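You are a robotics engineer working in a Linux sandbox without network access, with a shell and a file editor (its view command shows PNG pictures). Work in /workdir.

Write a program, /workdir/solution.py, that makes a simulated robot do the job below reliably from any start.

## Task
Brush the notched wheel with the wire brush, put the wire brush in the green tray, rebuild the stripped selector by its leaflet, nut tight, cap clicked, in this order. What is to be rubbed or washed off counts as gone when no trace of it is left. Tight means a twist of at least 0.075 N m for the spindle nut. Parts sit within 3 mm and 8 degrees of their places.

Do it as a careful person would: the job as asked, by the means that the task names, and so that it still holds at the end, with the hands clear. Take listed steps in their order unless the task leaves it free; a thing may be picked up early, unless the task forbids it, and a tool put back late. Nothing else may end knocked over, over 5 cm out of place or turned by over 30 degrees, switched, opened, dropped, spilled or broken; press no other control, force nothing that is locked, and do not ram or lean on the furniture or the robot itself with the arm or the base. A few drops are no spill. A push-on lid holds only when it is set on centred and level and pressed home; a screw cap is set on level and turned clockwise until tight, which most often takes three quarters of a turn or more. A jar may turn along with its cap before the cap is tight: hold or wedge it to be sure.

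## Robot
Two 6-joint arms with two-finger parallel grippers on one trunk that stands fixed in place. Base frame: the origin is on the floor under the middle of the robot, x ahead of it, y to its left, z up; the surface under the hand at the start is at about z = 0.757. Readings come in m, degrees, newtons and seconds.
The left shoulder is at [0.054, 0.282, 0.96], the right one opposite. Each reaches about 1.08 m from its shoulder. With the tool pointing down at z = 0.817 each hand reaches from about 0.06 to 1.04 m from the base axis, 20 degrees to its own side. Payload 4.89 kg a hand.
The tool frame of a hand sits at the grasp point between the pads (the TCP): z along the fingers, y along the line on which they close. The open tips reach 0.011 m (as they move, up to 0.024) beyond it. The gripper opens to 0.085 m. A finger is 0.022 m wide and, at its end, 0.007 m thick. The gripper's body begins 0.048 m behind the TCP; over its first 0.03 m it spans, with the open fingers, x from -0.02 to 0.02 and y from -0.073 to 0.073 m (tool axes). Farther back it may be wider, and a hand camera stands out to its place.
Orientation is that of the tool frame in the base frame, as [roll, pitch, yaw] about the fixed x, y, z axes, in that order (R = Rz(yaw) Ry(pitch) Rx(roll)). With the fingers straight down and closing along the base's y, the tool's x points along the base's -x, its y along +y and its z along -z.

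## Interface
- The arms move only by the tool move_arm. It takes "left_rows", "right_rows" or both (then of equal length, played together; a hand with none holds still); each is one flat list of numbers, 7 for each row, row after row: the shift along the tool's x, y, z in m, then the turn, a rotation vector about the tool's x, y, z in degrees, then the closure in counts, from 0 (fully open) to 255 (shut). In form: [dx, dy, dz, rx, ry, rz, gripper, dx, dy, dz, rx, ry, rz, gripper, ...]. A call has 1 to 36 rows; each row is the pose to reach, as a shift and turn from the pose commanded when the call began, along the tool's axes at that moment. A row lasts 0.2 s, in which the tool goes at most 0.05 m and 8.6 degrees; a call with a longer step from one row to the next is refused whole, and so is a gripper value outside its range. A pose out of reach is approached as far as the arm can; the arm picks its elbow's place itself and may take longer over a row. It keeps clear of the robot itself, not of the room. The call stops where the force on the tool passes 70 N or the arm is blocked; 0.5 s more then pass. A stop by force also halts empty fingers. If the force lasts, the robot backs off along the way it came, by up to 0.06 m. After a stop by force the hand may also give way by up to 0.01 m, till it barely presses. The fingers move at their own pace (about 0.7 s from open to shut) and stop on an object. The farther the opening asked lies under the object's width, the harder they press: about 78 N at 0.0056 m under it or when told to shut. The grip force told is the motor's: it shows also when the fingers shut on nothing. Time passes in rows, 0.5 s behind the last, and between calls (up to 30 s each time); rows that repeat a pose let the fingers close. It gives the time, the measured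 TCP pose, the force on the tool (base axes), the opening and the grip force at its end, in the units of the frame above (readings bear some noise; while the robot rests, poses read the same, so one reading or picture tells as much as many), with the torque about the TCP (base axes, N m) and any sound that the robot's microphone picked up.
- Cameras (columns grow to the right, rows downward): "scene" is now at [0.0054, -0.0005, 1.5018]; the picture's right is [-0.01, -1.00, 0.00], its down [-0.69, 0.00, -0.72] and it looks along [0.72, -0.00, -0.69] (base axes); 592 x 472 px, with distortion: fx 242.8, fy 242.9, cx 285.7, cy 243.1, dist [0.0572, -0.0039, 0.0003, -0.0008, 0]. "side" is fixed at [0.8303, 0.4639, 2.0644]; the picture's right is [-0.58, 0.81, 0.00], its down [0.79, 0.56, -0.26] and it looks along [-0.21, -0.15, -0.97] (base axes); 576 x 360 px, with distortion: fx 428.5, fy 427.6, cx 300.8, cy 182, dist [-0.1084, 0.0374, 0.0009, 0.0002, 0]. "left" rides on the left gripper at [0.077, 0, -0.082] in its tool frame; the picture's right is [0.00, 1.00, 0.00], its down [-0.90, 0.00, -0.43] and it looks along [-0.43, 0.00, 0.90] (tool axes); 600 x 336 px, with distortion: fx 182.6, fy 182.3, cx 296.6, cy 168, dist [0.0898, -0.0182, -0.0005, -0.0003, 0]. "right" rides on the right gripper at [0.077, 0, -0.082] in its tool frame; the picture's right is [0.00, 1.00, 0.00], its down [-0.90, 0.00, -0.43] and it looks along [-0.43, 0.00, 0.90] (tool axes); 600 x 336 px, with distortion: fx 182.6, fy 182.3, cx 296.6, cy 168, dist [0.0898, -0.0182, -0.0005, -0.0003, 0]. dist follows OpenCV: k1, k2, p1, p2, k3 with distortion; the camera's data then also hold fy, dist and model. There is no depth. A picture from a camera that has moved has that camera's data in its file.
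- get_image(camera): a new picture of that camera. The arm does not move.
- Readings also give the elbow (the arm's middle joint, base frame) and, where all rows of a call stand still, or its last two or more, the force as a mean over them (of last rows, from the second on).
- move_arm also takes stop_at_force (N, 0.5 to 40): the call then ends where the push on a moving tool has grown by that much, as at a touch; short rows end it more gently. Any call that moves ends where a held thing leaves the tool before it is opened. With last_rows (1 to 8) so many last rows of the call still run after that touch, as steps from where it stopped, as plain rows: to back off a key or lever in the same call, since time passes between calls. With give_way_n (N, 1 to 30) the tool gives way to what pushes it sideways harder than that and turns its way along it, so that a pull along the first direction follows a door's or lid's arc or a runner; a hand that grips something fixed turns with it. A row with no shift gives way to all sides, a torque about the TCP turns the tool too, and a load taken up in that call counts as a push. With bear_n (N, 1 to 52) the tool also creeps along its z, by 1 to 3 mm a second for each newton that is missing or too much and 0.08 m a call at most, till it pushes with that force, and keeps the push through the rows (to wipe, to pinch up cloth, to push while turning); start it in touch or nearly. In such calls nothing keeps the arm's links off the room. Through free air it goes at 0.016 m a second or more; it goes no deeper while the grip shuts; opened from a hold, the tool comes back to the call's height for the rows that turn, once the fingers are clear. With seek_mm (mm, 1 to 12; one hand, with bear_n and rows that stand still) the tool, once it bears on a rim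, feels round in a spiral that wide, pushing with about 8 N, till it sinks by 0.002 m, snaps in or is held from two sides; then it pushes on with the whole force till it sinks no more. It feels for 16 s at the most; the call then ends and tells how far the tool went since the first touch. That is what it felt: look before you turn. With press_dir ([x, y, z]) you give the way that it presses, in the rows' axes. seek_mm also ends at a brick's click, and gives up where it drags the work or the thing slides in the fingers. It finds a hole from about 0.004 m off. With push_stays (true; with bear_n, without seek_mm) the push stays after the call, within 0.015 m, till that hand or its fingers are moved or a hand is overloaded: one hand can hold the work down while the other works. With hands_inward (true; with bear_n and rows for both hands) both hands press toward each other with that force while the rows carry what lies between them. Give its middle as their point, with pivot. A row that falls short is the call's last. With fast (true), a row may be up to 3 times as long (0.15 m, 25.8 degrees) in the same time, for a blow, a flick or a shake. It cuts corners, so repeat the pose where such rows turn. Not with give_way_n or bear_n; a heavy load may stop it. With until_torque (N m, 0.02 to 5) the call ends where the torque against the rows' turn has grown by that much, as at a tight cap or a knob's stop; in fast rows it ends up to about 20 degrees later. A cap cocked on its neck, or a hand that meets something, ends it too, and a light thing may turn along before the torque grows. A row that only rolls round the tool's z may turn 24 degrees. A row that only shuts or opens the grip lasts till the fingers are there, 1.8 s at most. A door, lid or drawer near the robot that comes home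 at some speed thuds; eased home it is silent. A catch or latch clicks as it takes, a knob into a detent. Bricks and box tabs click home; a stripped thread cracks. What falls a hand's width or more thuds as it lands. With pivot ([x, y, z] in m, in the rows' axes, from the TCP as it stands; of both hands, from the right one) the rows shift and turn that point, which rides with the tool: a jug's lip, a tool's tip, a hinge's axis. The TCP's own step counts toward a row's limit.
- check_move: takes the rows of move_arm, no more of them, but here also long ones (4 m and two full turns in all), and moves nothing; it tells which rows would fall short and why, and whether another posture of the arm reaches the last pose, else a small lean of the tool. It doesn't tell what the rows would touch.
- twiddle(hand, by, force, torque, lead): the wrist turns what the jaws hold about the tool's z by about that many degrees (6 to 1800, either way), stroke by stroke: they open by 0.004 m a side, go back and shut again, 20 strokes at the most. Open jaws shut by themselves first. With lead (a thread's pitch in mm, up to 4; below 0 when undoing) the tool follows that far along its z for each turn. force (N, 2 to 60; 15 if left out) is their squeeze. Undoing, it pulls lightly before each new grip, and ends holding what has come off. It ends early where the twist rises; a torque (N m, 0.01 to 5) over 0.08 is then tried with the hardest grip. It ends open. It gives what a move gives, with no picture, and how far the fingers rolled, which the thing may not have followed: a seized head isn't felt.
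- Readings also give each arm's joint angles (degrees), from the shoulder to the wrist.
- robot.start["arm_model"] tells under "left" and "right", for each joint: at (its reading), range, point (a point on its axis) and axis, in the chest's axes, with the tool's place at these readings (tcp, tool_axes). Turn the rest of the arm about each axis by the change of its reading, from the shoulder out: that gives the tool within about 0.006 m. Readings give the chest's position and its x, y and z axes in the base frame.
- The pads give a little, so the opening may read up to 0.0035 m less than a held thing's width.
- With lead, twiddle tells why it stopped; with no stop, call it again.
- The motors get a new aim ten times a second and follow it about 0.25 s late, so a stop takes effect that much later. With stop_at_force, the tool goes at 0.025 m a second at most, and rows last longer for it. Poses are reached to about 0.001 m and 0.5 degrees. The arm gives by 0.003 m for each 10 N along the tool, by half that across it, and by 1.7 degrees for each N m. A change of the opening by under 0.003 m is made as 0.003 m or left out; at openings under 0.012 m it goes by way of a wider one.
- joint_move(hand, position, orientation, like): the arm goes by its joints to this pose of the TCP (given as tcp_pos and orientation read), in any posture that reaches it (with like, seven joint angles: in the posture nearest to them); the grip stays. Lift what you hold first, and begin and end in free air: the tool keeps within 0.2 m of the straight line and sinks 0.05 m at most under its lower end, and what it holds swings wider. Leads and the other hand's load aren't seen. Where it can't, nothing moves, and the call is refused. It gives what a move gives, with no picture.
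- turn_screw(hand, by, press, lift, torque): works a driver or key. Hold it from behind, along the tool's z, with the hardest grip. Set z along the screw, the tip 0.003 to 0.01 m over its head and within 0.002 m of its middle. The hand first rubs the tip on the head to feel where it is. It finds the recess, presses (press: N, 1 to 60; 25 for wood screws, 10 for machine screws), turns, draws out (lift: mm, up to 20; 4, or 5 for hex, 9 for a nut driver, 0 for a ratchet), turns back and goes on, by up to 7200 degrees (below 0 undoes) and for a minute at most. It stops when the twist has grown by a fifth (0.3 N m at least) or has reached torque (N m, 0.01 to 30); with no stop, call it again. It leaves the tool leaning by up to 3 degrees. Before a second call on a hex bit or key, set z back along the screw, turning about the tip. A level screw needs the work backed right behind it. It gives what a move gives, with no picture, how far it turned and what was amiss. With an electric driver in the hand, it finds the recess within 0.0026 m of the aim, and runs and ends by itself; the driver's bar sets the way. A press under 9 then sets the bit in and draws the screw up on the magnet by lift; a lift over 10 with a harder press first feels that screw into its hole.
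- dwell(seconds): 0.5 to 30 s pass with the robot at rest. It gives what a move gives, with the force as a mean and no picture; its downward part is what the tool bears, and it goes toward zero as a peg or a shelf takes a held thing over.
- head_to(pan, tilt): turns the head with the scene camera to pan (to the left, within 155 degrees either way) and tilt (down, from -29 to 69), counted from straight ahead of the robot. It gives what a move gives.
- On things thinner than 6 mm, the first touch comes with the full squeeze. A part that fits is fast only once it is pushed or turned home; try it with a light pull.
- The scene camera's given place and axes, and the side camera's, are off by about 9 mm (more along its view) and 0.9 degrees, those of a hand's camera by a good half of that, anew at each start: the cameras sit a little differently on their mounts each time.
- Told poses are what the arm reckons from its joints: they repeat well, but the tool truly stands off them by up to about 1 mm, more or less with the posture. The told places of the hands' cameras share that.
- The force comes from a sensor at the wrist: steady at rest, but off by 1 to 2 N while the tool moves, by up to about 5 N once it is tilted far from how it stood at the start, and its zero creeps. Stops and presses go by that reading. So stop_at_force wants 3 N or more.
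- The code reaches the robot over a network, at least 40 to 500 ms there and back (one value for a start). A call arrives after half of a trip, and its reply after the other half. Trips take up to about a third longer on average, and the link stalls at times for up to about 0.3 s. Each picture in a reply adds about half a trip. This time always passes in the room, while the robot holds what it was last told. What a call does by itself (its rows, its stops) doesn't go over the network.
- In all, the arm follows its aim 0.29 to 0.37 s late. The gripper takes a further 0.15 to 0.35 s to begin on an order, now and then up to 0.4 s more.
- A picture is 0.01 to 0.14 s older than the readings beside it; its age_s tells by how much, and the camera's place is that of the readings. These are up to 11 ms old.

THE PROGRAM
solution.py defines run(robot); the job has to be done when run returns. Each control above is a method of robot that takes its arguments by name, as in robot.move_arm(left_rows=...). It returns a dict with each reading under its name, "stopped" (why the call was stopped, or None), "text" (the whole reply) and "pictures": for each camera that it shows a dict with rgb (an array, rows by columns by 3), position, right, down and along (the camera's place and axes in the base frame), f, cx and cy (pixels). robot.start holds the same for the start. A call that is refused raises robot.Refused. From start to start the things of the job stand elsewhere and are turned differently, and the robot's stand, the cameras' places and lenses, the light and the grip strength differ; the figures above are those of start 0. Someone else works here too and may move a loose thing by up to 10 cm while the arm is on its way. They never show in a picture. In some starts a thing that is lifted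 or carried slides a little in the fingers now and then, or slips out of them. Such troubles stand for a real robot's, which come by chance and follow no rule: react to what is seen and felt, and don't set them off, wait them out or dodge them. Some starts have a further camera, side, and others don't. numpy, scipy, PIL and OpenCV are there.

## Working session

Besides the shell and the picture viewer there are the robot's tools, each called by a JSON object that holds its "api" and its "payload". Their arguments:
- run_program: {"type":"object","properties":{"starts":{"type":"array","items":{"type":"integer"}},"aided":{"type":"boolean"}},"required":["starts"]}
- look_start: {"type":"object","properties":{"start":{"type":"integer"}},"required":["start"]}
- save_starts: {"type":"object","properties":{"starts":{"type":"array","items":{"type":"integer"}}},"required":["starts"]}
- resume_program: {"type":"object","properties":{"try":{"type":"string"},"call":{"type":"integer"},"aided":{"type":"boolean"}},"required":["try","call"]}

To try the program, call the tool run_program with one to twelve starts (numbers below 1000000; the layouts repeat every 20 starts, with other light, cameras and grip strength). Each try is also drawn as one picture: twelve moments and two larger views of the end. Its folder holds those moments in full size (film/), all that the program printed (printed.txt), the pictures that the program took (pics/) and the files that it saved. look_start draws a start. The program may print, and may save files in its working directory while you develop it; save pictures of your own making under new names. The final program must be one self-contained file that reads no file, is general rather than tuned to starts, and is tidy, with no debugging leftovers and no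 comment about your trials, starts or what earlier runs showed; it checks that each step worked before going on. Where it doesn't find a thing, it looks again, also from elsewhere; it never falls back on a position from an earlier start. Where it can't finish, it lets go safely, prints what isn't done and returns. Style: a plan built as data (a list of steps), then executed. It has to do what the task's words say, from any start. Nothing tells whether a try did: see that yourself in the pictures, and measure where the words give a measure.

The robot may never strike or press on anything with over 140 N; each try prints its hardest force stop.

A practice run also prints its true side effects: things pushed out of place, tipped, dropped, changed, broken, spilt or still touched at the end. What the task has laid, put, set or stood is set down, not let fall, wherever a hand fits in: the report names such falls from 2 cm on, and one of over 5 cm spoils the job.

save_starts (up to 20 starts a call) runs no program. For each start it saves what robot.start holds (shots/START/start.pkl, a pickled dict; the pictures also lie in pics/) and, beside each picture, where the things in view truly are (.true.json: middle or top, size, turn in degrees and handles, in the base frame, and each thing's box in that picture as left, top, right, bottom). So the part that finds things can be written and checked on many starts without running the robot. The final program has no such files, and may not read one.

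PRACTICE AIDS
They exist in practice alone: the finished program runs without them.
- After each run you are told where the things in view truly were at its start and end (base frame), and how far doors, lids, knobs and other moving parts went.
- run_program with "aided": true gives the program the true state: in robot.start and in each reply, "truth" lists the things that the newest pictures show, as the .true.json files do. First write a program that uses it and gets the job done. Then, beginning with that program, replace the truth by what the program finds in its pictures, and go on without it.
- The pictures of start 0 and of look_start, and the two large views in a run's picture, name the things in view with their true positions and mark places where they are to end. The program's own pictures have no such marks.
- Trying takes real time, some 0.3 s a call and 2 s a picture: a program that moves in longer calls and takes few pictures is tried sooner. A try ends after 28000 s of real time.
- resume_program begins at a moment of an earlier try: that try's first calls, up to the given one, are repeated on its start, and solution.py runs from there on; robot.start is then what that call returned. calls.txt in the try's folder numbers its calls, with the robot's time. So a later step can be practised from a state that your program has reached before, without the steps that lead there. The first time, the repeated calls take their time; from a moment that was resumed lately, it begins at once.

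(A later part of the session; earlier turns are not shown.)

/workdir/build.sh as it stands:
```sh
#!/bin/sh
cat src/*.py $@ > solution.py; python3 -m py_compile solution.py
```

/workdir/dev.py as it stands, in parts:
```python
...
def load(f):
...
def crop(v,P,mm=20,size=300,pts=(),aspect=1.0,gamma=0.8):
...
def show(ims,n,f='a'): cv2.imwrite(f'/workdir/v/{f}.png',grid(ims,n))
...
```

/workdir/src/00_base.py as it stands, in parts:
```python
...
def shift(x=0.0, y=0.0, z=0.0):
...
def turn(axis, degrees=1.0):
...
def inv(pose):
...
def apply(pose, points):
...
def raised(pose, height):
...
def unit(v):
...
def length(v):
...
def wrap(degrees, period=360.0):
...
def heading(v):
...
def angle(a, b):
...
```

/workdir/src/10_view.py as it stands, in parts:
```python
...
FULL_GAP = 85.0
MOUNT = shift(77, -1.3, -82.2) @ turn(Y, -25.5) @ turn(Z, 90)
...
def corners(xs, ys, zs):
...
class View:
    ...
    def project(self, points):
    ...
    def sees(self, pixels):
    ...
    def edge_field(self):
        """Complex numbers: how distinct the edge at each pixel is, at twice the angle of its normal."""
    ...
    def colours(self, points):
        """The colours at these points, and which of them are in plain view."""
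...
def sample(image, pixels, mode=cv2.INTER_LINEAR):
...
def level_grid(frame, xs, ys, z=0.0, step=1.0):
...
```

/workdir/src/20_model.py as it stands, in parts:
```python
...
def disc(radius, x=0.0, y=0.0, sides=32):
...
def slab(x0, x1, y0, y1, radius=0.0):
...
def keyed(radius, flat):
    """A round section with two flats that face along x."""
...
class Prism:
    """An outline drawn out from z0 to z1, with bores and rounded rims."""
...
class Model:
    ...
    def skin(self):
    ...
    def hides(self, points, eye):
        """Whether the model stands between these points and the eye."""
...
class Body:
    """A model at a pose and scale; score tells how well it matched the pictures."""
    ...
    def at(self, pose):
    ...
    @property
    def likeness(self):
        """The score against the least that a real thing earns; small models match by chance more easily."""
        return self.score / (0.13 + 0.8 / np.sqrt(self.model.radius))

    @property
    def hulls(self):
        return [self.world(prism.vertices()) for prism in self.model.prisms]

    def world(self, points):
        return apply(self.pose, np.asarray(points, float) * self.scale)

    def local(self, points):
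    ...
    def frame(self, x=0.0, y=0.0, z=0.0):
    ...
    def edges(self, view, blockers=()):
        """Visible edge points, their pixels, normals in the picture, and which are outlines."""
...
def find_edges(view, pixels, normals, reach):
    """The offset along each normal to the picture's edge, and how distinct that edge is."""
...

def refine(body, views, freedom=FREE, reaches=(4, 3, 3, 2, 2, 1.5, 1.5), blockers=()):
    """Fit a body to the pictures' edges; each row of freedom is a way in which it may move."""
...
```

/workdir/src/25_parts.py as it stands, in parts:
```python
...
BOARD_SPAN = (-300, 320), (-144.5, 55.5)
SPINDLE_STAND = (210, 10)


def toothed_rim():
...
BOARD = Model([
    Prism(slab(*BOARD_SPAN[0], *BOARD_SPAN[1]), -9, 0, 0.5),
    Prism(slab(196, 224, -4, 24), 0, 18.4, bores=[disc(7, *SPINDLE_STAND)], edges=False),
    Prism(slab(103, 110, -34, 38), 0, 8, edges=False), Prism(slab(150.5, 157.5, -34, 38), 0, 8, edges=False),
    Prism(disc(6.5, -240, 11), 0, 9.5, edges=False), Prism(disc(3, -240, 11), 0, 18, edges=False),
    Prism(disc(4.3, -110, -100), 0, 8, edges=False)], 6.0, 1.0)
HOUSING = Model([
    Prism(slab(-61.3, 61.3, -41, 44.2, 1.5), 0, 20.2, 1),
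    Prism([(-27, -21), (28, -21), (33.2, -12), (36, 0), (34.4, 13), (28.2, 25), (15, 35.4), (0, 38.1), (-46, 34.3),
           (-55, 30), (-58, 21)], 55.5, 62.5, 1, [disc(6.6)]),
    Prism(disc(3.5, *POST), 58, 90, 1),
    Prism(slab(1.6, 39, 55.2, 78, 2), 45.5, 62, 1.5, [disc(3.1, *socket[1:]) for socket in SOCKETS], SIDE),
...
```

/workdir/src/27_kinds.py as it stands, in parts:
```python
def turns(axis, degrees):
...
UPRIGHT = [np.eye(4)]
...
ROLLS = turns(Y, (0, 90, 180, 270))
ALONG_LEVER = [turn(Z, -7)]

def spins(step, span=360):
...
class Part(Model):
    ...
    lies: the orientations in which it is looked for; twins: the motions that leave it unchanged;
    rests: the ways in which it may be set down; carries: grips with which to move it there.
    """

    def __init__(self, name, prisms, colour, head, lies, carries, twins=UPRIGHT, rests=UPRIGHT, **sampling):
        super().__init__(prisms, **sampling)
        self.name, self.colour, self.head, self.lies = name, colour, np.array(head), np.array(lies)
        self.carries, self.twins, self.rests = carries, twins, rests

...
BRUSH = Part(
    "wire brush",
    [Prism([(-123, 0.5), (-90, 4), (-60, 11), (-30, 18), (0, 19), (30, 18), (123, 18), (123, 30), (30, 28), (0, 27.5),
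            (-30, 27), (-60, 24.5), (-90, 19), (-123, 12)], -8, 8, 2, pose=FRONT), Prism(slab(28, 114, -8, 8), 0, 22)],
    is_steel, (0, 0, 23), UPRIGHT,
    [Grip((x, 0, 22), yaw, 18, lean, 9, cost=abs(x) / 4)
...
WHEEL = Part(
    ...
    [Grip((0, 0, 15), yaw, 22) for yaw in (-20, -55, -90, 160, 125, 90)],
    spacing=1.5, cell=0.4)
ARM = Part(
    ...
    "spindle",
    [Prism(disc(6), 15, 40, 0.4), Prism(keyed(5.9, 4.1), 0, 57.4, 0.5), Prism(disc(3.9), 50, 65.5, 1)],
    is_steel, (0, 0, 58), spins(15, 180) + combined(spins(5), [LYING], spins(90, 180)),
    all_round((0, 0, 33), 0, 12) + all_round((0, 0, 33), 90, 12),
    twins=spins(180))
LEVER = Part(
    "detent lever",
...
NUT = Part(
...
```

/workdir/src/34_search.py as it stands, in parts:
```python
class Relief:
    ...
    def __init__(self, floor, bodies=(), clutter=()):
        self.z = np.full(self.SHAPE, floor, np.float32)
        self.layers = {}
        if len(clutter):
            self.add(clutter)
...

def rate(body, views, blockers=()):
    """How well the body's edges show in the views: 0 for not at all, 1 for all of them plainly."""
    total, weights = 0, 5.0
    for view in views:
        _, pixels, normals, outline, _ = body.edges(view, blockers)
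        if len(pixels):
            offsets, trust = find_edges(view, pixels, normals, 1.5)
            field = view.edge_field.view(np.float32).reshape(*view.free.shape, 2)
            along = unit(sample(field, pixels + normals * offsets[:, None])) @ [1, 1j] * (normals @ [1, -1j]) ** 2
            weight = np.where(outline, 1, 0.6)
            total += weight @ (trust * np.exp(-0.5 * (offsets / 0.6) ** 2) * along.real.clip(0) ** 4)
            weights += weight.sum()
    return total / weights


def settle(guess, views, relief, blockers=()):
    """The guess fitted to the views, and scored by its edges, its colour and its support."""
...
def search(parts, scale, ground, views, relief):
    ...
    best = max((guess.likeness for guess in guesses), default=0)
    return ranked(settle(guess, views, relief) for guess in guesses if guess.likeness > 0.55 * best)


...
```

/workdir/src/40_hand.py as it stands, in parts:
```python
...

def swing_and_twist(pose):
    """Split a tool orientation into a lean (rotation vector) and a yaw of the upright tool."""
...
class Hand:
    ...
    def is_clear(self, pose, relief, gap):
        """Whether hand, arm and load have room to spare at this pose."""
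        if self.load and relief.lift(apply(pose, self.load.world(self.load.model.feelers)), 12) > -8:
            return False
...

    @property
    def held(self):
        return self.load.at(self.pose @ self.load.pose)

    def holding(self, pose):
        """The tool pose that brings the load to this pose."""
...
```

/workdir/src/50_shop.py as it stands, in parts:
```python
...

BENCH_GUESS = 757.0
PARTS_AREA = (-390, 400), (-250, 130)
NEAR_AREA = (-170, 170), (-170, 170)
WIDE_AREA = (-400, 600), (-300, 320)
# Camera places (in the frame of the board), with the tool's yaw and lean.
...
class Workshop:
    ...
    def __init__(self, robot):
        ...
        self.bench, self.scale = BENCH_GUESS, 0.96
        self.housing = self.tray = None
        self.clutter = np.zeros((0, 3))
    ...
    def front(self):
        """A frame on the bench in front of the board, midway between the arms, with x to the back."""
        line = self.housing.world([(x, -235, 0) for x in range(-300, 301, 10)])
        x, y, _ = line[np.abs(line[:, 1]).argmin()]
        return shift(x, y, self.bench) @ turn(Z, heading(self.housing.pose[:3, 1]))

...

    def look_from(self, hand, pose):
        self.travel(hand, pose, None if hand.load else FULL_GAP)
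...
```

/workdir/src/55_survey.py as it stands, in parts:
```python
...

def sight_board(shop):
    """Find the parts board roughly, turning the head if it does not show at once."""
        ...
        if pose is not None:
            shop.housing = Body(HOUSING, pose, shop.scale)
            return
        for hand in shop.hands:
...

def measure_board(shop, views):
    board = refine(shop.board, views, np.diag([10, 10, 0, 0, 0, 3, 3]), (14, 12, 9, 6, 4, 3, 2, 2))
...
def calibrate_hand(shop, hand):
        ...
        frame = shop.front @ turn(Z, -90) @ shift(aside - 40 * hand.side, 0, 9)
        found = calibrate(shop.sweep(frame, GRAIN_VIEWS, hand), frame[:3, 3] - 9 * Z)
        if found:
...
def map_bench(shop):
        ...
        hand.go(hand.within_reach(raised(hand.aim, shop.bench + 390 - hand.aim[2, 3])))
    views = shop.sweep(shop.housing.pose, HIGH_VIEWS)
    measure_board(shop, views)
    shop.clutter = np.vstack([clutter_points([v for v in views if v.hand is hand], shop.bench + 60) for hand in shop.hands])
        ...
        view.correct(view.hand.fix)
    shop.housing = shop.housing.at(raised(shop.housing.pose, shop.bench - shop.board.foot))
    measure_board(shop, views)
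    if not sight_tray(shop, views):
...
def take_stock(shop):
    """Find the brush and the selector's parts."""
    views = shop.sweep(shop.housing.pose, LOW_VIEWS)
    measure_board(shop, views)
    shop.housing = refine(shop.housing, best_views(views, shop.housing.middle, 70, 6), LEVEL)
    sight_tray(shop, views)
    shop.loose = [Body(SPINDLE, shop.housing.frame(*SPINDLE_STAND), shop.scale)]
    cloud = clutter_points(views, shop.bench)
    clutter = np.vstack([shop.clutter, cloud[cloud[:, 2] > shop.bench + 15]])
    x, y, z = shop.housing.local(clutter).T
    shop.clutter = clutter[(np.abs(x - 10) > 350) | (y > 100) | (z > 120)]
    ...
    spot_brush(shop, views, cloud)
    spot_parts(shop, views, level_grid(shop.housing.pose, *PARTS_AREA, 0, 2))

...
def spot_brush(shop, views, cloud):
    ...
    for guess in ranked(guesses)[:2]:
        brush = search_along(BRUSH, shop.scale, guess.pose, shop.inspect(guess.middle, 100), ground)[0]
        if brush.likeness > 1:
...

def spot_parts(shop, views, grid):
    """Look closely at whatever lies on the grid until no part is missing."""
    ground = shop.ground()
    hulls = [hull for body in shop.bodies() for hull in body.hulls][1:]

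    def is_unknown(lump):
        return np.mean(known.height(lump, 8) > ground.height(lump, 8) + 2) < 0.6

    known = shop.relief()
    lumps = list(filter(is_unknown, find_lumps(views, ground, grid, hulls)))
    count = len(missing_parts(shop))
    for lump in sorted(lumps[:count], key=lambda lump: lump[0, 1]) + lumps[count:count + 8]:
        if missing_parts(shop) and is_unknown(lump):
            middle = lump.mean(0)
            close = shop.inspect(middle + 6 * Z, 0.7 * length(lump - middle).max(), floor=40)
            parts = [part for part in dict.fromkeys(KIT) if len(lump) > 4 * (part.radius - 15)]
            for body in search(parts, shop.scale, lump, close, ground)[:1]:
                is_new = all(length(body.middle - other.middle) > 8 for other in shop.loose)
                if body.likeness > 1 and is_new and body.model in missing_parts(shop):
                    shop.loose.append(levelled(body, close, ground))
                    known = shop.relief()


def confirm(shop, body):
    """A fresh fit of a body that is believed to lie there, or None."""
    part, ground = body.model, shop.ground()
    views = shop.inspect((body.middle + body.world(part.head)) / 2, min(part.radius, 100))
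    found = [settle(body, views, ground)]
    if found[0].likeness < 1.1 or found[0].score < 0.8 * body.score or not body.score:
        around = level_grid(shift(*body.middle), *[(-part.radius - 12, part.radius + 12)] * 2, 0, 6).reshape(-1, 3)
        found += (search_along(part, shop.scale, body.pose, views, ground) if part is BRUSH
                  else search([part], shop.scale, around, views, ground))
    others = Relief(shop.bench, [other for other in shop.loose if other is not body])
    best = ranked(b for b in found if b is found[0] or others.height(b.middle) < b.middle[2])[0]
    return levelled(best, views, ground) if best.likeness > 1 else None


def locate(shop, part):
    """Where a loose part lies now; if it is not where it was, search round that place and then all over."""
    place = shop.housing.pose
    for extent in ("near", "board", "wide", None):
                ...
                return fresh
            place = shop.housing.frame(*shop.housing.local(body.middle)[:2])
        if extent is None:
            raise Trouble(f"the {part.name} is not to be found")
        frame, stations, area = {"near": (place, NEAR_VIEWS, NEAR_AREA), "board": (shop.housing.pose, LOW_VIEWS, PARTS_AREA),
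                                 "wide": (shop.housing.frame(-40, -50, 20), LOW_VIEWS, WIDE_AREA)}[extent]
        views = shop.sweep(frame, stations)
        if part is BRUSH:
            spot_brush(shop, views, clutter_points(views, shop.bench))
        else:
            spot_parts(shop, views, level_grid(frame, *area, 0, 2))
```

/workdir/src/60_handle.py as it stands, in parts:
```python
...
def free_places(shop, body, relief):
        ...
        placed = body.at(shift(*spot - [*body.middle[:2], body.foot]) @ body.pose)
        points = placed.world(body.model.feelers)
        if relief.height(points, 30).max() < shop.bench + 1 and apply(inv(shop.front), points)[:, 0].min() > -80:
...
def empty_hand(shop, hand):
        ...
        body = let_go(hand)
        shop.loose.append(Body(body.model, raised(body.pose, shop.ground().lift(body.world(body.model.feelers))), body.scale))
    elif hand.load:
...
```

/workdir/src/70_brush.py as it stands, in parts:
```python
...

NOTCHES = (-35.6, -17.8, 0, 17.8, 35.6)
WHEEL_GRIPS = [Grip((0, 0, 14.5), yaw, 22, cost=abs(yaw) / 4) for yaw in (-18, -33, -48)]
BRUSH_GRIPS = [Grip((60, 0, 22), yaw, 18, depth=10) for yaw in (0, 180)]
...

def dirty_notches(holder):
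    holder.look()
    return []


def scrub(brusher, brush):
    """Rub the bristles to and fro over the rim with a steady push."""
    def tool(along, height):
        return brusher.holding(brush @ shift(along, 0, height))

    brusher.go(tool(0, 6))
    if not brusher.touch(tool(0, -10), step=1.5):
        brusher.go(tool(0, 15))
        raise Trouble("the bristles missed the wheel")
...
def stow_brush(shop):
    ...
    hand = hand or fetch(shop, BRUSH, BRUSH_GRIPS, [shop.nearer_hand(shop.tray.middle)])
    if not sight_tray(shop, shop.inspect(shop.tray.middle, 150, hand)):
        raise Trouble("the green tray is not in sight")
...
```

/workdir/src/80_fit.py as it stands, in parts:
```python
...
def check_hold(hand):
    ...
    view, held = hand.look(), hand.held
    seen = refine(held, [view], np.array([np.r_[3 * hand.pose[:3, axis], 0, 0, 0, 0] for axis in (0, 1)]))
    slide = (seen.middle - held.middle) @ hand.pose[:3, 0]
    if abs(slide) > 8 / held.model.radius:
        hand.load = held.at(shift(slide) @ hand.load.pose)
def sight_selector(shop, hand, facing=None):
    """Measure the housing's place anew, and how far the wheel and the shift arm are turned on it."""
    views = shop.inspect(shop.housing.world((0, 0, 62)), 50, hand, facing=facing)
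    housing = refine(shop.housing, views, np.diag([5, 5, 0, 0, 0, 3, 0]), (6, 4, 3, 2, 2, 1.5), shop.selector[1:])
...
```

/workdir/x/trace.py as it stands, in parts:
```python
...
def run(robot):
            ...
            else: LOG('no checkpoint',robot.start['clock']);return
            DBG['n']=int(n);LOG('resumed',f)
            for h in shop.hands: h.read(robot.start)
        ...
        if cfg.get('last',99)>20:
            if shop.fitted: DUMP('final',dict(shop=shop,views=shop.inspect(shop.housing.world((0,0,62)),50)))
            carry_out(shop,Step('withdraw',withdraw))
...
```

View /workdir/v/a.png

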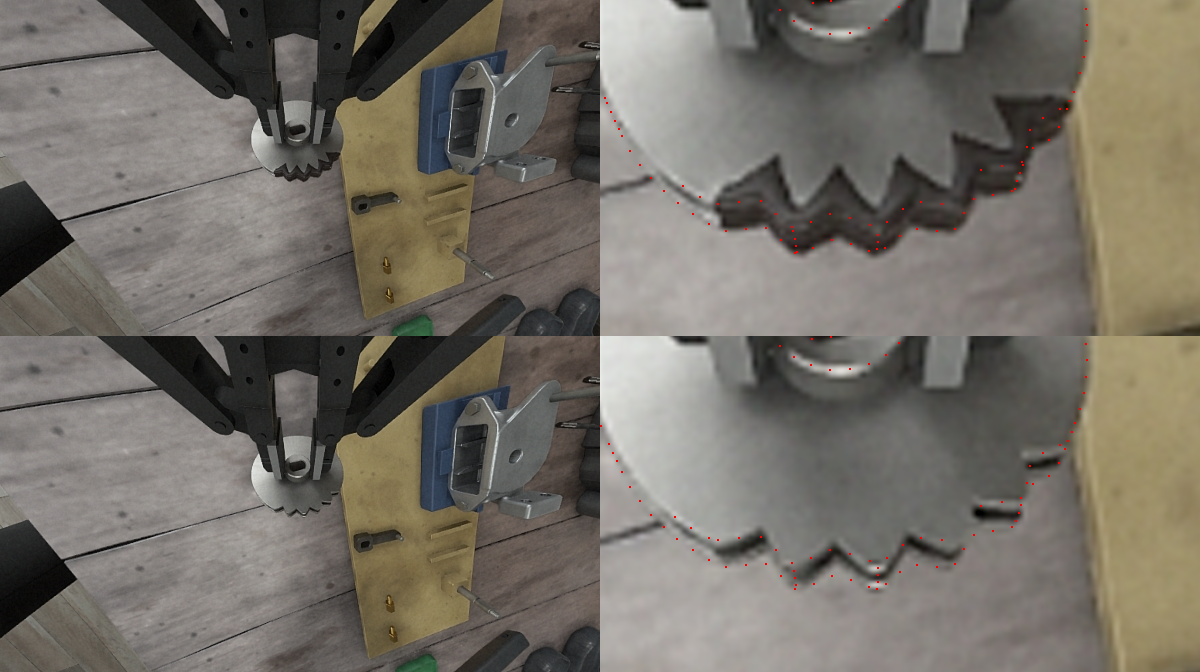

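```bash
cd /workdir && cat > ed.py <<'E'
def sub(f,a,b,n=1):
    import glob
    f=glob.glob('/workdir/src/%s*.py'%f)[0] if f[0].isdigit() else f
    s=open(f).read()
    assert s.count(a)>=1,(f,a)
    assert n!=1 or s.count(a)==1,(f,a,s.count(a))
    open(f,'w').write(s.replace(a,b))
def fn(f,name,new):
    "replace a def (any indent) by new text"
    import glob,re
    f=glob.glob('/workdir/src/%s*.py'%f)[0] if f[0].isdigit() else f
    L=open(f).read().split('\n')
    i=[k for k,l in enumerate(L) if re.match(r'\s*(def|class) %s\b'%name,l)];assert len(i)==1,(name,i);i=i[0]
    ind=len(L[i])-len(L[i].lstrip());j=i+1
    while j<len(L) and (not L[j].strip() or len(L[j])-len(L[j].lstrip())>ind): j+=1
    if new.strip():
        while not L[j-1].strip(): j-=1
    L[i:j]=new.strip('\n').split('\n') if new.strip() else []
    open(f,'w').write('\n'.join(L))
E
cat > t.py <<'E'
from ed import *
sub('27','[Prism(disc(6), 15, 40, 0.4), Prism(keyed(5.9, 4.1), 0, 57.4, 0.5), Prism(disc(3.9), 50, 65.5, 1)],',
 '[Prism(keyed(5.9, 4.1), 0, 16, 0.5), Prism(disc(6), 15, 40, 0.4), Prism(keyed(5.9, 4.1), 39, 57.4, 0.5),\n     Prism(disc(3.9), 56, 65.5, 1)],')
sub('27','''    twins=spins(180))
LEVER''','''    twins=spins(180), near_misses=turns(Z, (-45, 45, 90)) + [shift(0, 0, -2), shift(0, 0, 2)])
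LEVER''')
sub('27','Prism(slab(28, 114, -8, 8), 0, 22)','Prism(slab(32, 113, -7.5, 7.5), 0, 22)')
sub('27','''    rests: the ways in which it may be set down; carries: grips with which to move it there.
''','''    rests: the ways in which it may be set down; carries: grips with which to move it there;
    near_misses: the motions after which it still looks much the same.
''')
sub('27','''rests=UPRIGHT, **sampling):''','''rests=UPRIGHT,
                 near_misses=SHUFFLES, **sampling):''')
sub('27','self.carries, self.twins, self.rests = carries, twins, rests','self.carries, self.twins, self.rests, self.near_misses = carries, twins, rests, near_misses')
sub('27','ALONG_LEVER = [','SHUFFLES = [shift(x, y) for x, y in disc(2, sides=4)]\nALONG_LEVER = [')
sub('27','''    spacing=1.5, cell=0.4)''','''    near_misses=turns(Z, NOTCHES), spacing=1.5, cell=0.4)''')
sub('70','NOTCHES = (-35.6, -17.8, 0, 17.8, 35.6)\n','')
sub('25','SPINDLE_STAND = (210, 10)\n','SPINDLE_STAND = (210, 10)\nNOTCHES = (-35.6, -17.8, 0, 17.8, 35.6)\n')
sub('20','''    def world(self, points):''','''    @property
    def feelers(self):
        return self.world(self.model.feelers)

    def world(self, points):''')
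sub('40','self.load.world(self.load.model.feelers)','self.load.feelers')
sub('60','placed.world(body.model.feelers)','placed.feelers')
sub('60','body.world(body.model.feelers)','body.feelers')
fn('34','rate','''
def rate(body, views, blockers=()):
    """How well the body's edges show in the views, from 0 to 1; long straight edges count for less."""
    total, weights = 0, 5.0
    for view in views:
        _, pixels, normals, outline, _ = body.edges(view, blockers)
        if len(pixels):
            offsets, trust = find_edges(view, pixels, normals, 1.5)
            field = view.edge_field.view(np.float32).reshape(*view.free.shape, 2)
            along = unit(sample(field, pixels + normals * offsets[:, None])) @ [1, 1j] * (normals @ [1, -1j]) ** 2
            rarity = ((normals @ normals.T > 0.96).mean(1) + 0.03) ** -0.6
            weight = np.where(outline, 1, 0.6) * rarity / rarity.mean()
            total += weight @ (trust * np.exp(-0.5 * (offsets / 0.6) ** 2) * along.real.clip(0) ** 4)
            weights += weight.sum()
    return total / weights
''')
fn('34','settle','''
def settle(guess, views, relief):
    """The guess fitted to the views, and scored by its edges, its colour and its support."""
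    blockers = [body for body in relief.bodies if body.model.hides(body.local(guess.feelers + Z), body.local(views[0].eye)).any()]
    body = refine(guess, views, np.diag([3, 3, 1, 5, 5, 10, 0]), (2.5, 2, 2, 1.5, 1.5), blockers)
    afloat = max(abs(relief.lift(body.world(body.model.skin[::20]))) - 1.5, 0)
    shown = np.mean([view.sees(view.project(body.feelers)) for view in views])
    body.score = rate(body, views, blockers) * colour_share(body, views) * min(0.3 + shown, 1) / (1 + (afloat / 4) ** 2)
    return body


def polish(body, views, relief):
    """Try the poses that are easily mistaken for this one, for as long as they fit better."""
    best = ranked([body] + [settle(body.at(body.pose @ miss), views, relief) for miss in body.model.near_misses])[0]
    return polish(best, views, relief) if best.score > 1.05 * body.score else best
''')
sub('34','''        self.layers = {}
''','''        self.bodies, self.layers = bodies, {}
''')
sub('34','''    return ranked(settle(guess, views, relief) for guess in guesses if guess.likeness > 0.55 * best)
''','''    bodies = ranked(settle(guess, views, relief) for guess in guesses if guess.likeness > 0.55 * best)
    return ranked(polish(body, views, relief) for body in bodies[:3])
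''')
# workshop
sub('50','self.housing = self.tray = None','self.board = self.housing = self.tray = None')
sub('50','''    @property
    def board(self):
        return Body(BOARD, self.housing.pose, self.scale)

''','')
sub('50','''self.housing.world([(x, -235, 0)''','''self.board.world([(x, -235, 0)''')
sub('50','''heading(self.housing.pose[:3, 1]))''','''heading(self.board.pose[:3, 1]))''')
sub('50','BENCH_GUESS = 757.0\n','BENCH_GUESS = 757.0\n# Heights over the bench that are kept free, for things that may have come to lie or stand there unnoticed.\nOVER_LYING, OVER_STANDING = 30.0, 75.0\n')
fn('50','travel','''
    def travel(self, hand, goal, opening=None, floor=OVER_LYING, alone=True):
        """Bring a hand to a pose in free air, over whatever is in the way; the other hand makes room."""
        if alone:
            self.park(self.other(hand))
        relief = self.relief(floor=floor if length((goal - hand.aim)[:2, 3]) < 160 else max(floor, OVER_STANDING))
        gaps = {hand.gap, hand.gap if opening is None else opening}

        def is_clear(pose):
            return all(hand.is_clear(hand.within_reach(pose), relief, gap) for gap in gaps)

        start, end = hand.aim, goal
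        level = min(start[2, 3], end[2, 3])
        while level < self.bench + 420 and not all(map(is_clear, [start] + hand.path(start, end, 20, 7))):
            level += 25
            start, end = (hand.within_reach(raised(pose, max(0, level - pose[2, 3]))) for pose in (hand.aim, goal))
        if start[2, 3] > hand.aim[2, 3]:
            hand.go(start)
        hand.go(end, goal, opening=opening)
''')
fn('50','look_from','''
    def look_from(self, hand, pose, floor):
        self.travel(hand, pose, None if hand.load else FULL_GAP, floor)
        view = hand.look()
        if hand.load:
            view.free = uncovered(view, hand.held.hulls)
        return view
''')
fn('50','sweep','''
    def sweep(self, frame, stations, hand=None, floor=OVER_STANDING):
        """Pictures from stations in a frame whose y points to the back, each by the nearer hand."""
        relief = self.relief(floor=floor + 2)
        stations = [(apply(frame, place), yaw + heading(frame[:3, 1]), lean) for place, yaw, lean in stations]
        return [self.look_from(h, self.viewpoint(h, *station, relief), floor)
                for h in sorted(self.hands, key=lambda h: abs(h.aim[1, 3]))
                for station in stations if h is (hand or self.nearer_hand(station[0]))]
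''')
fn('50','inspect','''
    def inspect(self, points, hand=None, floor=OVER_LYING, facing=None):
        """Close pictures of these points from several sides."""
        middle = points.mean(0)
        hand = hand or self.nearer_hand(middle)
        relief, ground = self.relief(floor=floor + 2), self.relief()
        height = 75 + min(length(points - middle).max(), 120)
        facing = hand.bearing(middle) if facing is None else facing

        def station(yaw, offset, lean):
            place = apply(shift(*middle) @ turn(Z, yaw), np.r_[offset, 1] * height)
            pose = self.viewpoint(hand, place, yaw, lean, relief)
            if share_in_sight(pose, points) == 1:
                return pose
            return max(pose, self.viewpoint(hand, place, yaw, lean + 20, relief), key=lambda p: share_in_sight(p, points))

        def cost(yaw, poses):
            eyes = [apply(pose, MOUNT[:3, 3]) for pose in poses]
            hidden = sum(ground.lift(np.linspace(eye, middle, 60)[:45]) > 0 for eye in eyes)
            missed = sum(1 - share_in_sight(pose, points) for pose in poses)
            spread = sum(angle(a - middle, b - middle) for a, b in itertools.combinations(eyes, 2))
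            return length(eyes - middle).sum() + 150 * hidden + 500 * missed - spread + 0.4 * abs(yaw - facing)

        rounds = [(yaw, [station(yaw, *view) for view in CLOSE_VIEWS]) for yaw in hand.bearing(middle) + np.arange(-135, 136, 45)]
        return [self.look_from(hand, pose, floor) for pose in min(rounds, key=lambda entry: cost(*entry))[1]]
''')
sub('40','''def swing_and_twist(pose):''','''def share_in_sight(pose, points):
    """The share of the points that a hand camera shows, beside the fingers, from this tool pose."""
    x, y, z = apply(inv(pose @ MOUNT), points).T
    return np.mean((np.abs(x) < 1.3 * z) & (np.abs(y + 0.3 * z) < 0.55 * z))


def swing_and_twist(pose):''')
# survey
sub('55','''            shop.housing = Body(HOUSING, pose, shop.scale)
''','''            shop.board, shop.housing = Body(BOARD, pose, shop.scale), Body(HOUSING, pose, shop.scale)
''')
fn('55','measure_board','''
def measure_board(shop, views, growth=0):
    """Fit the board to the views, and its size too if it may grow; the housing goes with it."""
    board = shop.board.at(raised(shop.board.pose, shop.bench - shop.board.foot))
    board = refine(board, views, np.diag([10, 10, 0, 0, 0, 3, growth]), (14, 12, 9, 6, 4, 3, 2, 2))
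    board.pose = raised(board.pose, shop.bench - board.foot)
    shop.housing = Body(HOUSING, board.pose @ inv(shop.board.pose) @ shop.housing.pose, board.scale)
    shop.board, shop.scale = board, board.scale
''')
sub('55','shop.sweep(frame, GRAIN_VIEWS, hand)','shop.sweep(frame, GRAIN_VIEWS, hand, OVER_LYING)')
sub('55','''    views = shop.sweep(shop.housing.pose, HIGH_VIEWS)
    measure_board(shop, views)''','''    views = shop.sweep(shop.board.pose, HIGH_VIEWS)
    measure_board(shop, views, growth=3)''')
sub('55','''    shop.housing = shop.housing.at(raised(shop.housing.pose, shop.bench - shop.board.foot))
    measure_board(shop, views)''','''    measure_board(shop, views, growth=3)''')
sub('55','''    views = shop.sweep(shop.housing.pose, LOW_VIEWS)
    measure_board(shop, views)''','''    views = shop.sweep(shop.board.pose, LOW_VIEWS)
    measure_board(shop, views, growth=3)''')
sub('55','shop.housing.frame(*SPINDLE_STAND)','shop.board.frame(*SPINDLE_STAND)')
sub('55','shop.housing.local(clutter).T','shop.board.local(clutter).T')
sub('55','level_grid(shop.housing.pose, *PARTS_AREA','level_grid(shop.board.pose, *PARTS_AREA')
sub('55','shop.inspect(guess.middle, 100)','shop.inspect(guess.feelers)')
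fn('55','spot_parts','''
def spot_parts(shop, views, grid):
    """Look closely at whatever lies on the grid until no part is missing."""
    ground, known = shop.ground(), shop.relief()
    hulls = [hull for body in shop.bodies() for hull in body.hulls][1:]
    floor = OVER_STANDING if SPINDLE in missing_parts(shop) else OVER_LYING

    def is_unknown(lump):
        return np.mean(known.height(lump, 8) > ground.height(lump, 8) + 2) < 0.6

    def accept(body):
        if body.model in missing_parts(shop) and all(length(body.middle - other.middle) > 8 for other in shop.loose):
            shop.loose.append(body)

    lumps, doubtful = list(filter(is_unknown, find_lumps(views, ground, grid, hulls))), []
    count = len(missing_parts(shop))
    for lump in sorted(lumps[:count], key=lambda lump: lump[0, 1]) + lumps[count:count + 8]:
        parts = [part for part in dict.fromkeys(missing_parts(shop)) if len(lump) > 4 * (part.radius - 15)]
        if parts and is_unknown(lump):
            close = shop.inspect(0.7 * lump + 0.3 * lump.mean(0) + 6 * Z, floor=floor)
            for body in search({*parts, NUT, CAP, SPRING}, shop.scale, lump, close, ground)[:1]:
                (accept if body.likeness > SURE else doubtful.append)(levelled(body, close, ground))
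            known = shop.relief()
    for body in ranked(doubtful):
        if body.likeness > LIKELY:
            accept(body)
''')
fn('55','confirm','''
def confirm(shop, body):
    """A fresh fit of a body that is believed to lie there, or None."""
    part, ground = body.model, shop.ground()
    views = shop.inspect(body.feelers, floor=OVER_STANDING if part is SPINDLE else OVER_LYING)
    found = [polish(settle(body, views, ground), views, ground)]
    if found[0].likeness < SURE or found[0].score < 0.8 * body.score or not body.score:
        around = level_grid(shift(*body.middle), *[(-part.radius - 12, part.radius + 12)] * 2, 0, 6).reshape(-1, 3)
        found += (search_along(part, shop.scale, body.pose, views, ground) if part is BRUSH
                  else search([part], shop.scale, around, views, ground))
    others = Relief(shop.bench, [other for other in shop.loose if other is not body])
    best = ranked(b for b in found if b is found[0] or others.height(b.middle) < b.middle[2])[0]
    return levelled(best, views, ground) if best.likeness > LIKELY else None
''')
sub('55','''def sight_board(shop):''','''SURE, LIKELY = 1.15, 0.9


def sight_board(shop):''')
sub('55','place = shop.housing.pose','place = shop.board.pose')
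sub('55','place = shop.housing.frame(*shop.housing.local(body.middle)[:2])','place = shop.board.frame(*shop.board.local(body.middle)[:2])')
sub('55','"board": (shop.housing.pose,','"board": (shop.board.pose,')
sub('55','"wide": (shop.housing.frame(','"wide": (shop.board.frame(')
sub('55','''        views = shop.sweep(frame, stations)
''','''        views = shop.sweep(frame, stations)
        if stations is LOW_VIEWS:
            measure_board(shop, views)
''')
sub('70','shop.inspect(shop.tray.middle, 150, hand)','shop.inspect(shop.tray.feelers, hand)')
sub('80','shop.inspect(shop.housing.world((0, 0, 62)), 50, hand, facing=facing)','shop.inspect(shop.housing.world(corners((-40, 40), (-30, 30), [62])), hand, 100, facing)')
sub('x/trace.py','shop.inspect(shop.housing.world((0,0,62)),50)','shop.inspect(shop.housing.world(corners((-40, 40), (-30, 30), [62])))')
fn('70','dirty_notches','''
def dirty_notches(holder):
    """The notches of the held wheel whose rims look darker than the metal further in."""
    view = holder.look()
    wheel = refine(holder.held, [view], in_plane(holder.pose, turning=3), (2.5, 2, 1.5))

    def lightness(degrees, radii):
        points = [turn(Z, degrees + d)[:3, :3] @ (-radius, 0, 10) for d in (-1, 0, 1) for radius in radii]
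        return view.colours(wheel.world(points))[0].mean()

    return [notch for notch in NOTCHES
            if any(lightness(notch + d, (33.5, 34.5)) < 0.85 * lightness(notch + d, (28, 29)) for d in (-4, 4))]
''')
sub('20','''def refine(body''','''def in_plane(frame, turning=0):
    """The freedom to shift along a frame's x and y, and to turn about its z."""
    x, y, z = frame[:3, :3].T
    return np.array([(*3 * x, 0, 0, 0, 0), (*3 * y, 0, 0, 0, 0), (0, 0, 0, *turning * z, 0)])


def refine(body''')
sub('80','np.array([np.r_[3 * hand.pose[:3, axis], 0, 0, 0, 0] for axis in (0, 1)])','in_plane(hand.pose)')
sub('80','abs(slide) > 8 / held.model.radius','abs(slide) > 1.5')
open('x/trace.py','a').write('''
_lk2=Hand.look
def _look3(h):
    v=_lk2(h)
    if h.load and v.truth:
        ts=[t for t in v.truth if 'size' in t and t['name'].split()[-1]==h.load.model.name.split()[-1]]
        if ts:
            t=min(ts,key=lambda t:length(np.array(t['centre'])*1000-h.held.middle));d=(np.array(t['centre'])*1000-h.held.middle)@h.pose[:3,:3]
            k=id(h.load);old=DBG.get('slide',(0,0))
            if old[0]!=k or length(old[1]-d)>1.6:
                DBG['slide']=k,d;LOG('   true-held',d.round(1),'tilt',t['tilt'],'dyaw %.0f'%wrap(t['yaw']-heading(h.held.pose[:3,0])),'SLID' if old[0]==k else '')
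    return v
Hand.look=_look3
def STATE(tag=''):
    T=[t for t in DBG.get('truth') or [] if 'size' in t];h=[t for t in T if t['name']=='selector housing']
    if not h: return
    h=h[0];s=DBG['shop'].scale;F=shift(*np.array(h['centre'][:2])*1000,h['foot_top_z'][0]*1000)@turn(Z,h['yaw'])@shift(0,-1.5,0);o=[]
    for t in T:
        c=apply(inv(F),np.array(t['centre'])*1000)/s
        if length(c[:2])<85 and c[2]>22 and t is not h: o.append('%s %d,%d,%d y%d t%d'%(t['name'].split()[-1][:4],*c.round(),wrap(t['yaw']-h['yaw']),t['tilt']))
    LOG(' STATE',tag,'h%d'%h['yaw'],' | '.join(o))
_wrap('dirty_notches',lambda r,h:(LOG(' dirty',r),DUMP('d%04d'%DBG['n'],h.load)))
_wrap('search',lambda r,parts,scale,ground,views,relief:DUMP('s%04d'%DBG['n'],dict(shop=DBG['shop'],parts=list(parts),ground=ground,views=views)))
_wrap('sight_selector',lambda r,*a,**k:STATE())
''')
E
python3 t.py && ./build.sh x/dbg.py x/trace.py && cat > t2.py <<'E'
exec(open('dev.py').read())
def fix(shop):
    if 'board' not in shop.__dict__: shop.board=Body(BOARD,shop.housing.pose,shop.scale)
    return shop
R='runs/020_start0/'
shop=fix(UNDUMP(glob.glob(R+'c_2_*')[0]));g=shop.ground()
fs=sorted(glob.glob(R+'p0*.pkl'))
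for n,parts,xy,rr in ((242,[LEVER],(-229,37),18),(170,[NUT],(-164,-57),6),(187,[SPRING],(-263,-53),6),(142,[WHEEL],(130,4),6),(160,[ARM],(-38,-129),30),(233,[ARM,SPINDLE,LEVER],(328,22),30),(251,[ARM,SPINDLE,LEVER],(-110,108),30),(260,[ARM,SPINDLE,LEVER],(-305,0),30)):
    vs=[load(f) for f in fs if int(f[-8:-4])<=n and int(f[-8:-4])>n-12][-4:];t0=time.time()
    r=search(parts,shop.scale,level_grid(shop.housing.frame(*xy),(-rr,rr),(-rr,rr),0,6).reshape(-1,3),vs,g)
    b=r[0];p=inv(shop.housing.pose)@b.pose;print(n,b.model.name,round(b.likeness,2),apply(inv(shop.housing.pose),b.middle),heading(p[:3,0]).round(),angle(p[:3,2],Z).round(),'%.1fs'%(time.time()-t0))
R='runs/020_start5/'
shop=fix(UNDUMP(R+'c_5_484_1023.2.p'))
vs=[load(R+'p%04d'%n) for n in (487,489,491,493)]
b=[b for b in shop.loose if b.model is SPINDLE][0]
g=shop.ground()
for a in range(0,180,30):
    s=settle(b.at(b.pose@turn(Z,a)),vs,g);p=inv(shop.housing.pose)@s.pose;print(a,p[:3,3],heading(p[:3,0]),s.likeness)
ld=UNDUMP(R+'h0365.p')
class H: pass
for n in (364,399):
    h=H();v=load(R+'p%04d'%n);h.look=lambda:v;h.pose=v.tool;h.held=ld.at(v.tool@ld.pose);print(dirty_notches(h))
    wheel=refine(h.held,[v],in_plane(h.pose,3),(2.5,2,1.5))
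    L=lambda degrees,radii:v.colours(wheel.world([turn(Z, degrees + d)[:3, :3] @ (-radius, 0, 10) for d in (-1, 0, 1) for radius in radii]))[0].mean()
    print(np.array([L(a+d,(33.5,34.5))/L(a+d,(28,29)) for a in NOTCHES for d in(-4,4)]))
E
python3 t2.py
```

```text
242 detent lever 1.64 [-227.71   37.79    5.86] -89.0 17.0 3.0s
170 spindle nut 1.34 [-164.1   -56.9     5.01] 142.0 2.0 0.9s
187 lever spring 1.25 [-262.74  -52.85    6.85] 90.0 0.0 0.6s
142 notched wheel 1.77 [130.02   3.74  17.67] -180.0 1.0 2.7s
160 shift arm 2.06 [ -38.44 -128.96   10.21] 117.0 0.0 5.3s
233 shift arm 0.66 [324.98  29.57   8.34] 73.0 94.0 10.2s
251 shift arm 0.78 [-105.7    87.59    7.12] -107.0 94.0 10.0s
260 detent lever 0.62 [-299.54   24.95    4.75] 95.0 89.0 10.2s
0 [195.39  10.26   0.08] -0.7474402448781997 0.8662245231395344
30 [195.35  10.22   0.17] 22.20972753268976 0.7814059882659621
60 [195.41  10.24   0.68] 51.91922851244222 0.7394351877175791
90 [195.29  10.55   0.42] 95.49843189442916 0.750060825540393
120 [195.32  10.38   0.67] 107.87728441798623 0.7586854583900244
150 [195.42  10.39   0.03] 163.63482827295715 0.8000624923623638
[-35.6, -17.8, 0, 17.8, 35.6]
[0.61 0.39 0.69 0.46 0.59 0.37 0.48 0.49 0.46 0.46]
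[]
[1.14 1.11 1.12 1.12 0.99 0.98 0.96 1.   1.04 1.03]
```

```bash
cd /workdir && cat >> dev.py <<'E'
def fix(shop):
    if 'board' not in shop.__dict__: shop.board=Body(BOARD,shop.housing.pose,shop.scale)
    return shop
E
cat > t2.py <<'E'
exec(open('dev.py').read())
R='runs/020_start5/'
shop=fix(UNDUMP(R+'c_5_484_1023.2.p'))
b=[b for b in shop.loose if b.model is SPINDLE][0]
fs=sorted(glob.glob(R+'p0*.pkl'));vs=[load(f) for f in fs if 486<int(f[-8:-4])<=539]
vs=best_views(vs,b.world((0,0,45)),25,8)
g=shop.ground()
s=settle(b,vs,g);p=inv(shop.housing.pose)@s.pose;print(p[:3,3],heading(p[:3,0]),s.likeness,[round(rate(s,[v],[shop.board]),2) for v in vs])
show([crop(v,b.world((0,0,43)),27,350,[s.edges(v,[shop.board])[0][::2]]) for v in vs],4)
E
python3 t2.py
```

```text
[194.75  10.64   0.24] -0.7976993682136689 1.102529091248865 [np.float64(0.25), np.float64(0.28), np.float64(0.26), np.float64(0.35), np.float64(0.32), np.float64(0.26), np.float64(0.3), np.float64(0.28)]
```

View /workdir/v/a.png

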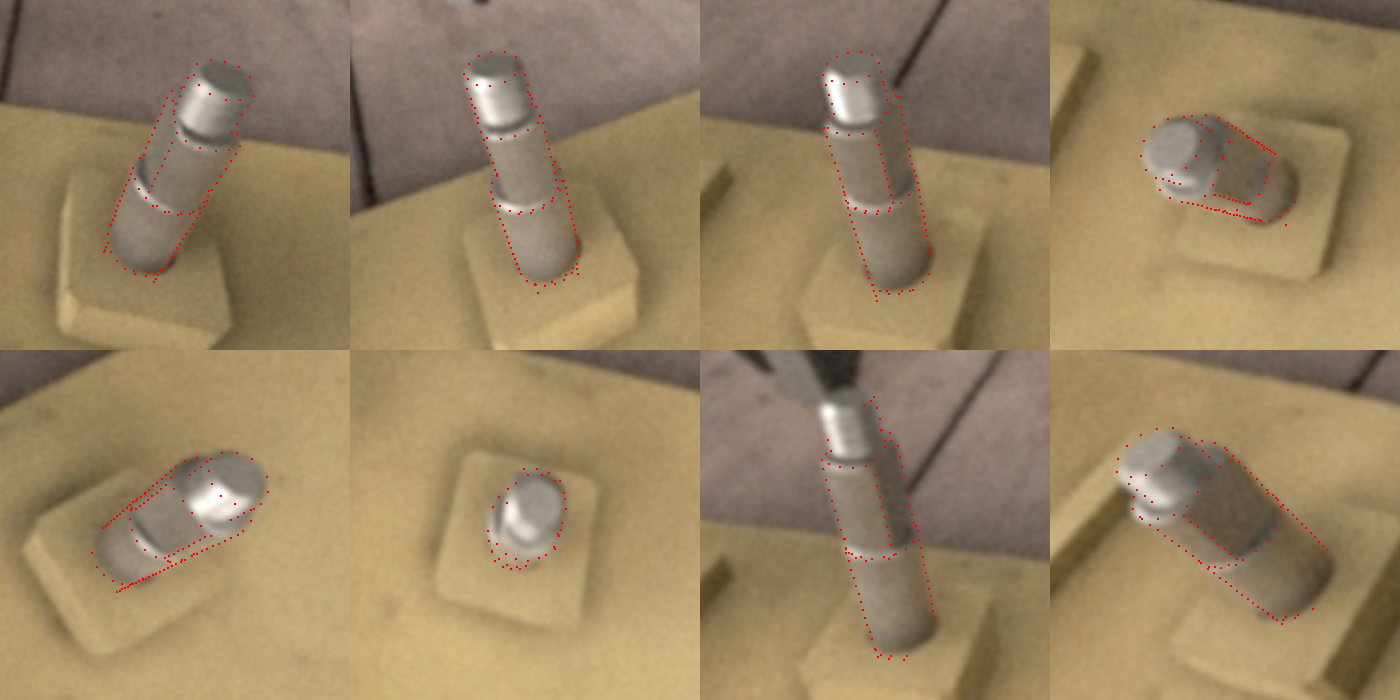

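```bash
cd /workdir && cat > t.py <<'E'
from ed import *
fn('20','likeness','''
    def likeness(self):
        """The score against the least that a real thing earns; small, flat models match by chance more easily."""
        height = np.ptp(self.feelers[:, 2])
        return self.score / (0.13 + 0.8 / np.sqrt(self.model.radius) - max(height - 35, 0) / 300)
''')
sub('x/trace.py',"            DBG['n']=int(n);","            if 'board' not in shop.__dict__: shop.board=Body(BOARD,shop.housing.pose,shop.scale)\n            DBG['n']=int(n);")
E
python3 t.py && ./build.sh x/dbg.py x/trace.py && echo '{"last":8}' > cfg.json
```

```text
(no output)
```

{"api": "resume_program", "payload": {"try": "020_start5", "call": 484, "aided": true}}

```text
start 5: the program ran to its end; ended at 1324 s after 101 calls; force stops 0; side effects: none; picture: runs/021_start5/film.png
truly, at the start (base frame, m): wire brush middle [0.866, -0.458, 0.778], turned 141.0 degrees; notched wheel middle [0.732, -0.193, 0.789], turned 78.0 degrees; green tray top [0.608, -0.547, 0.768], turned -99.0 degrees; shift arm middle [0.64, -0.132, 0.782], turned 73.0 degrees; selector spindle middle [0.723, -0.267, 0.803], turned -102.0 degrees; lever spring middle [0.848, 0.213, 0.771], turned 177.0 degrees; detent lever middle [0.751, 0.234, 0.77], turned 112.0 degrees; brass shoe middle [0.808, 0.092, 0.778], turned -76.0 degrees; cable adjuster middle [0.624, -0.242, 0.778], turned -12.0 degrees; cable adjuster middle [0.612, -0.3, 0.778], turned -12.0 degrees; spindle nut middle [0.758, 0.084, 0.777], turned 136.0 degrees; black pivot cap middle [0.784, 0.134, 0.778], turned -44.0 degrees; green tray middle [0.608, -0.547, 0.771], turned -99.0 degrees; selector parts board middle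 [0.712, -0.075, 0.778], turned -102.0 degrees; selector housing middle [0.756, -0.075, 0.815], turned -102.0 degrees; piston middle [0.475, -0.751, 0.795], turned -72.0 degrees
truly, at the end (base frame, m): wire brush middle [0.61, -0.548, 0.782], turned 82.0 degrees; notched wheel middle [0.755, -0.075, 0.842], turned -113.0 degrees; green tray top [0.608, -0.547, 0.768], turned -99.0 degrees; shift arm middle [0.736, -0.07, 0.805], turned -105.0 degrees; selector spindle middle [0.755, -0.075, 0.826], turned -110.0 degrees; lever spring middle [0.848, 0.213, 0.771], turned 177.0 degrees; detent lever middle [0.751, 0.234, 0.77], turned 112.0 degrees; brass shoe middle [0.809, 0.092, 0.778], turned -76.0 degrees; cable adjuster middle [0.625, -0.241, 0.778], turned -12.0 degrees; cable adjuster middle [0.612, -0.3, 0.778], turned -12.0 degrees; spindle nut middle [0.755, -0.075, 0.854], turned -98.0 degrees; black pivot cap middle [0.784, 0.134, 0.778], turned -44.0 degrees; selector housing middle [0.756, -0.075, 0.815], turned -102.0 degrees; selector parts board middle [0.712, -0.075, 0.778], turned -102.0 degrees; domed hub cap middle [1.01, -0.232, 0.804], turned -102.0 degrees; selector wheel middle [1.02, 0.084, 0.809], turned to 0.0 degrees (shut -36.0, open 36.0)
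truly, parts that move: roller lever turns from 0 (shut) to 18 (open) degrees: 0 at the start, 0 to 0 on the way, 0 at the end; selector wheel turns from -36 (shut) to 36 (open) degrees: 0 at the start, 0 to 0 on the way, 0 at the end; lever roller turns from 0 (shut) to 360 (open) degrees: 0 at the start, 0 to 0 on the way, 0 at the end
```

```bash
cd /workdir; cat > lg <<'E'
#!/bin/sh
# lg RUN [from] : compact log
grep -v 'stopped in row [0-9]* ([a-z]* hand): TOUCH$' runs/$1/log.txt | sed 's/  */ /g; s/\[ /[/g' | cut -c1-${W:-190}
E
chmod +x lg; ./lg 021_start5
```

```text
[484|0|c1] resumed /workdir/runs/020_start5/c_5_484_1023.2.p
[485|1024|c1] STEP 5 put in the spindle
[494|1035|c6] search spindle L0.69 [196.4 56.2 2.9] y116 t91
[494|1035|c6] confirm spindle L1.53 [194.8 10.1 29.9] y-1 t0 was spindle L0.00 [194.6 9.7 30.3] y0 t0
[494|1035|c6] pick right spindle L1.53 [194.8 10.1 29.9] y-1 t0 grip (0, 0, 51) 90 0.0 0.0 open 16 cost 40 tilt 0
[497|1043|c6] rate 0.21 [195. 11. 29.9]
[500|1050|c6] gap 7.6 of 7.6
[503|1054|c6] true-held [-0.3 -0.6 0.1] tilt 20 dyaw 1 
[509|1061|c6] rate 0.39 [0.4 1.6 41.7]
[509|1061|c6] housing moved [0.08 0.16] -0.00
[509|1061|c6] logfail sight_selector ^
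 File "solution.py", line 2160, in <lambda>
 _wrap('sight_selector',lambda r,*a,**k:STATE())
 ~~~~~^^
 File "solution.py", line 2155, in STATE
 c=apply(inv(F),np.array(t['centre'])*1000)/s
 ~^^^^^^^^^^
KeyError: 'centre'

[512|1065|c7] hold [0. 0. 0.] [0. 0. 0.]
[515|1077|c7] touch [-0.2 0.5 24.6] y-0 gap 7.1 F [-0.9 -0.3 1.5] Tz 0.02
[518|1082|c7] STEP 6 put on the notched wheel
[527|1093|c17] search wheel L1.34 [-26.8 -217.1 -0.1] y90 t0
[527|1093|c17] confirm wheel L1.34 [-26.8 -217. 0. ] y90 t0 was wheel L0.00 [-27.2 -217.7 0. ] y90 t0
[527|1093|c17] pick left wheel L1.34 [-26.8 -217. 0. ] y90 t0 grip (0, 0, 14.5) -18 0.0 0.0 open 28 cost 49 tilt 0
[531|1113|c17] rate 0.43 [-26.6 -217.5 0. ]
[534|1120|c17] gap 20.4 of 20.4
[537|1124|c17] true-held [0.1 -0.1 -0.1] tilt 19 dyaw -2 
[543|1131|c18] rate 0.46 [0.3 1.4 41.7]
[543|1131|c18] housing moved [0.02 -0.09] 0.23
[543|1131|c18] logfail sight_selector ^
 File "solution.py", line 2160, in <lambda>
 _wrap('sight_selector',lambda r,*a,**k:STATE())
 ~~~~~^^
 File "solution.py", line 2155, in STATE
 c=apply(inv(F),np.array(t['centre'])*1000)/s
 ~^^^^^^^^^^
KeyError: 'centre'

[547|1138|c18] hold [0. 0. 0.] [0. 0. 0.]
[549|1147|c18] touch [0.3 0.5 65.5] y0 gap 20.0 F [0.1 0.6 -1.6] Tz 0.04
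[552|1152|c18] STEP 7 screw the nut tight
[560|1165|c19] confirm nut L1.37 [-155.4 -29.9 3.7] y117 t0 was nut L1.31 [-155.4 -29.9 3.7] y118 t0
[560|1165|c19] pick left nut L1.37 [-155.4 -29.9 3.7] y117 t0 grip (0, 0, 5.5) 0 0.0 0.0 open 20 cost 44 tilt 0
[563|1170|c19] rate 0.42 [-155. -30. 3.7]
[566|1177|c19] gap 12.0 of 11.9
[569|1182|c19] true-held [0.5 0.8 -0.6] tilt 20 dyaw -180 
[575|1189|c20] rate 0.44 [0.6 1.7 41.7]
[575|1189|c20] housing moved [0.31 0.2 ] -0.20
[575|1189|c20] logfail sight_selector ^
 File "solution.py", line 2160, in <lambda>
 _wrap('sight_selector',lambda r,*a,**k:STATE())
 ~~~~~^^
 File "solution.py", line 2155, in STATE
 c=apply(inv(F),np.array(t['centre'])*1000)/s
 ~^^^^^^^^^^
KeyError: 'centre'

[578|1193|c20] hold [0. 0. 0.] [0. 0. 0.]
[580|1198|c20] touch [-0.3 0.3 88.5] y90 gap 12.0 F [0.3 0.3 -0.5] Tz 0.05
[581|1261|c20] > twiddle fingers rolled: 1070.0 | strokes: 7
[581|1261|c20] twiddle [-0.1 -0.6 85. ] y-80 gap 19.2 F [0. 0.4 -0.5] Tz 0.02
[582|1318|c20] > twiddle fingers rolled: 622.0 | strokes: 6 | stopped: the twist at the wrist rose to the torque asked for
[582|1318|c20] twiddle [-0.2 0.2 83. ] y52 gap 19.2 F [0.6 0. 0. ] Tz 0.03
[584|1322|c20] ALL DONE
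[585|1323|c20] END 228 MB []
```

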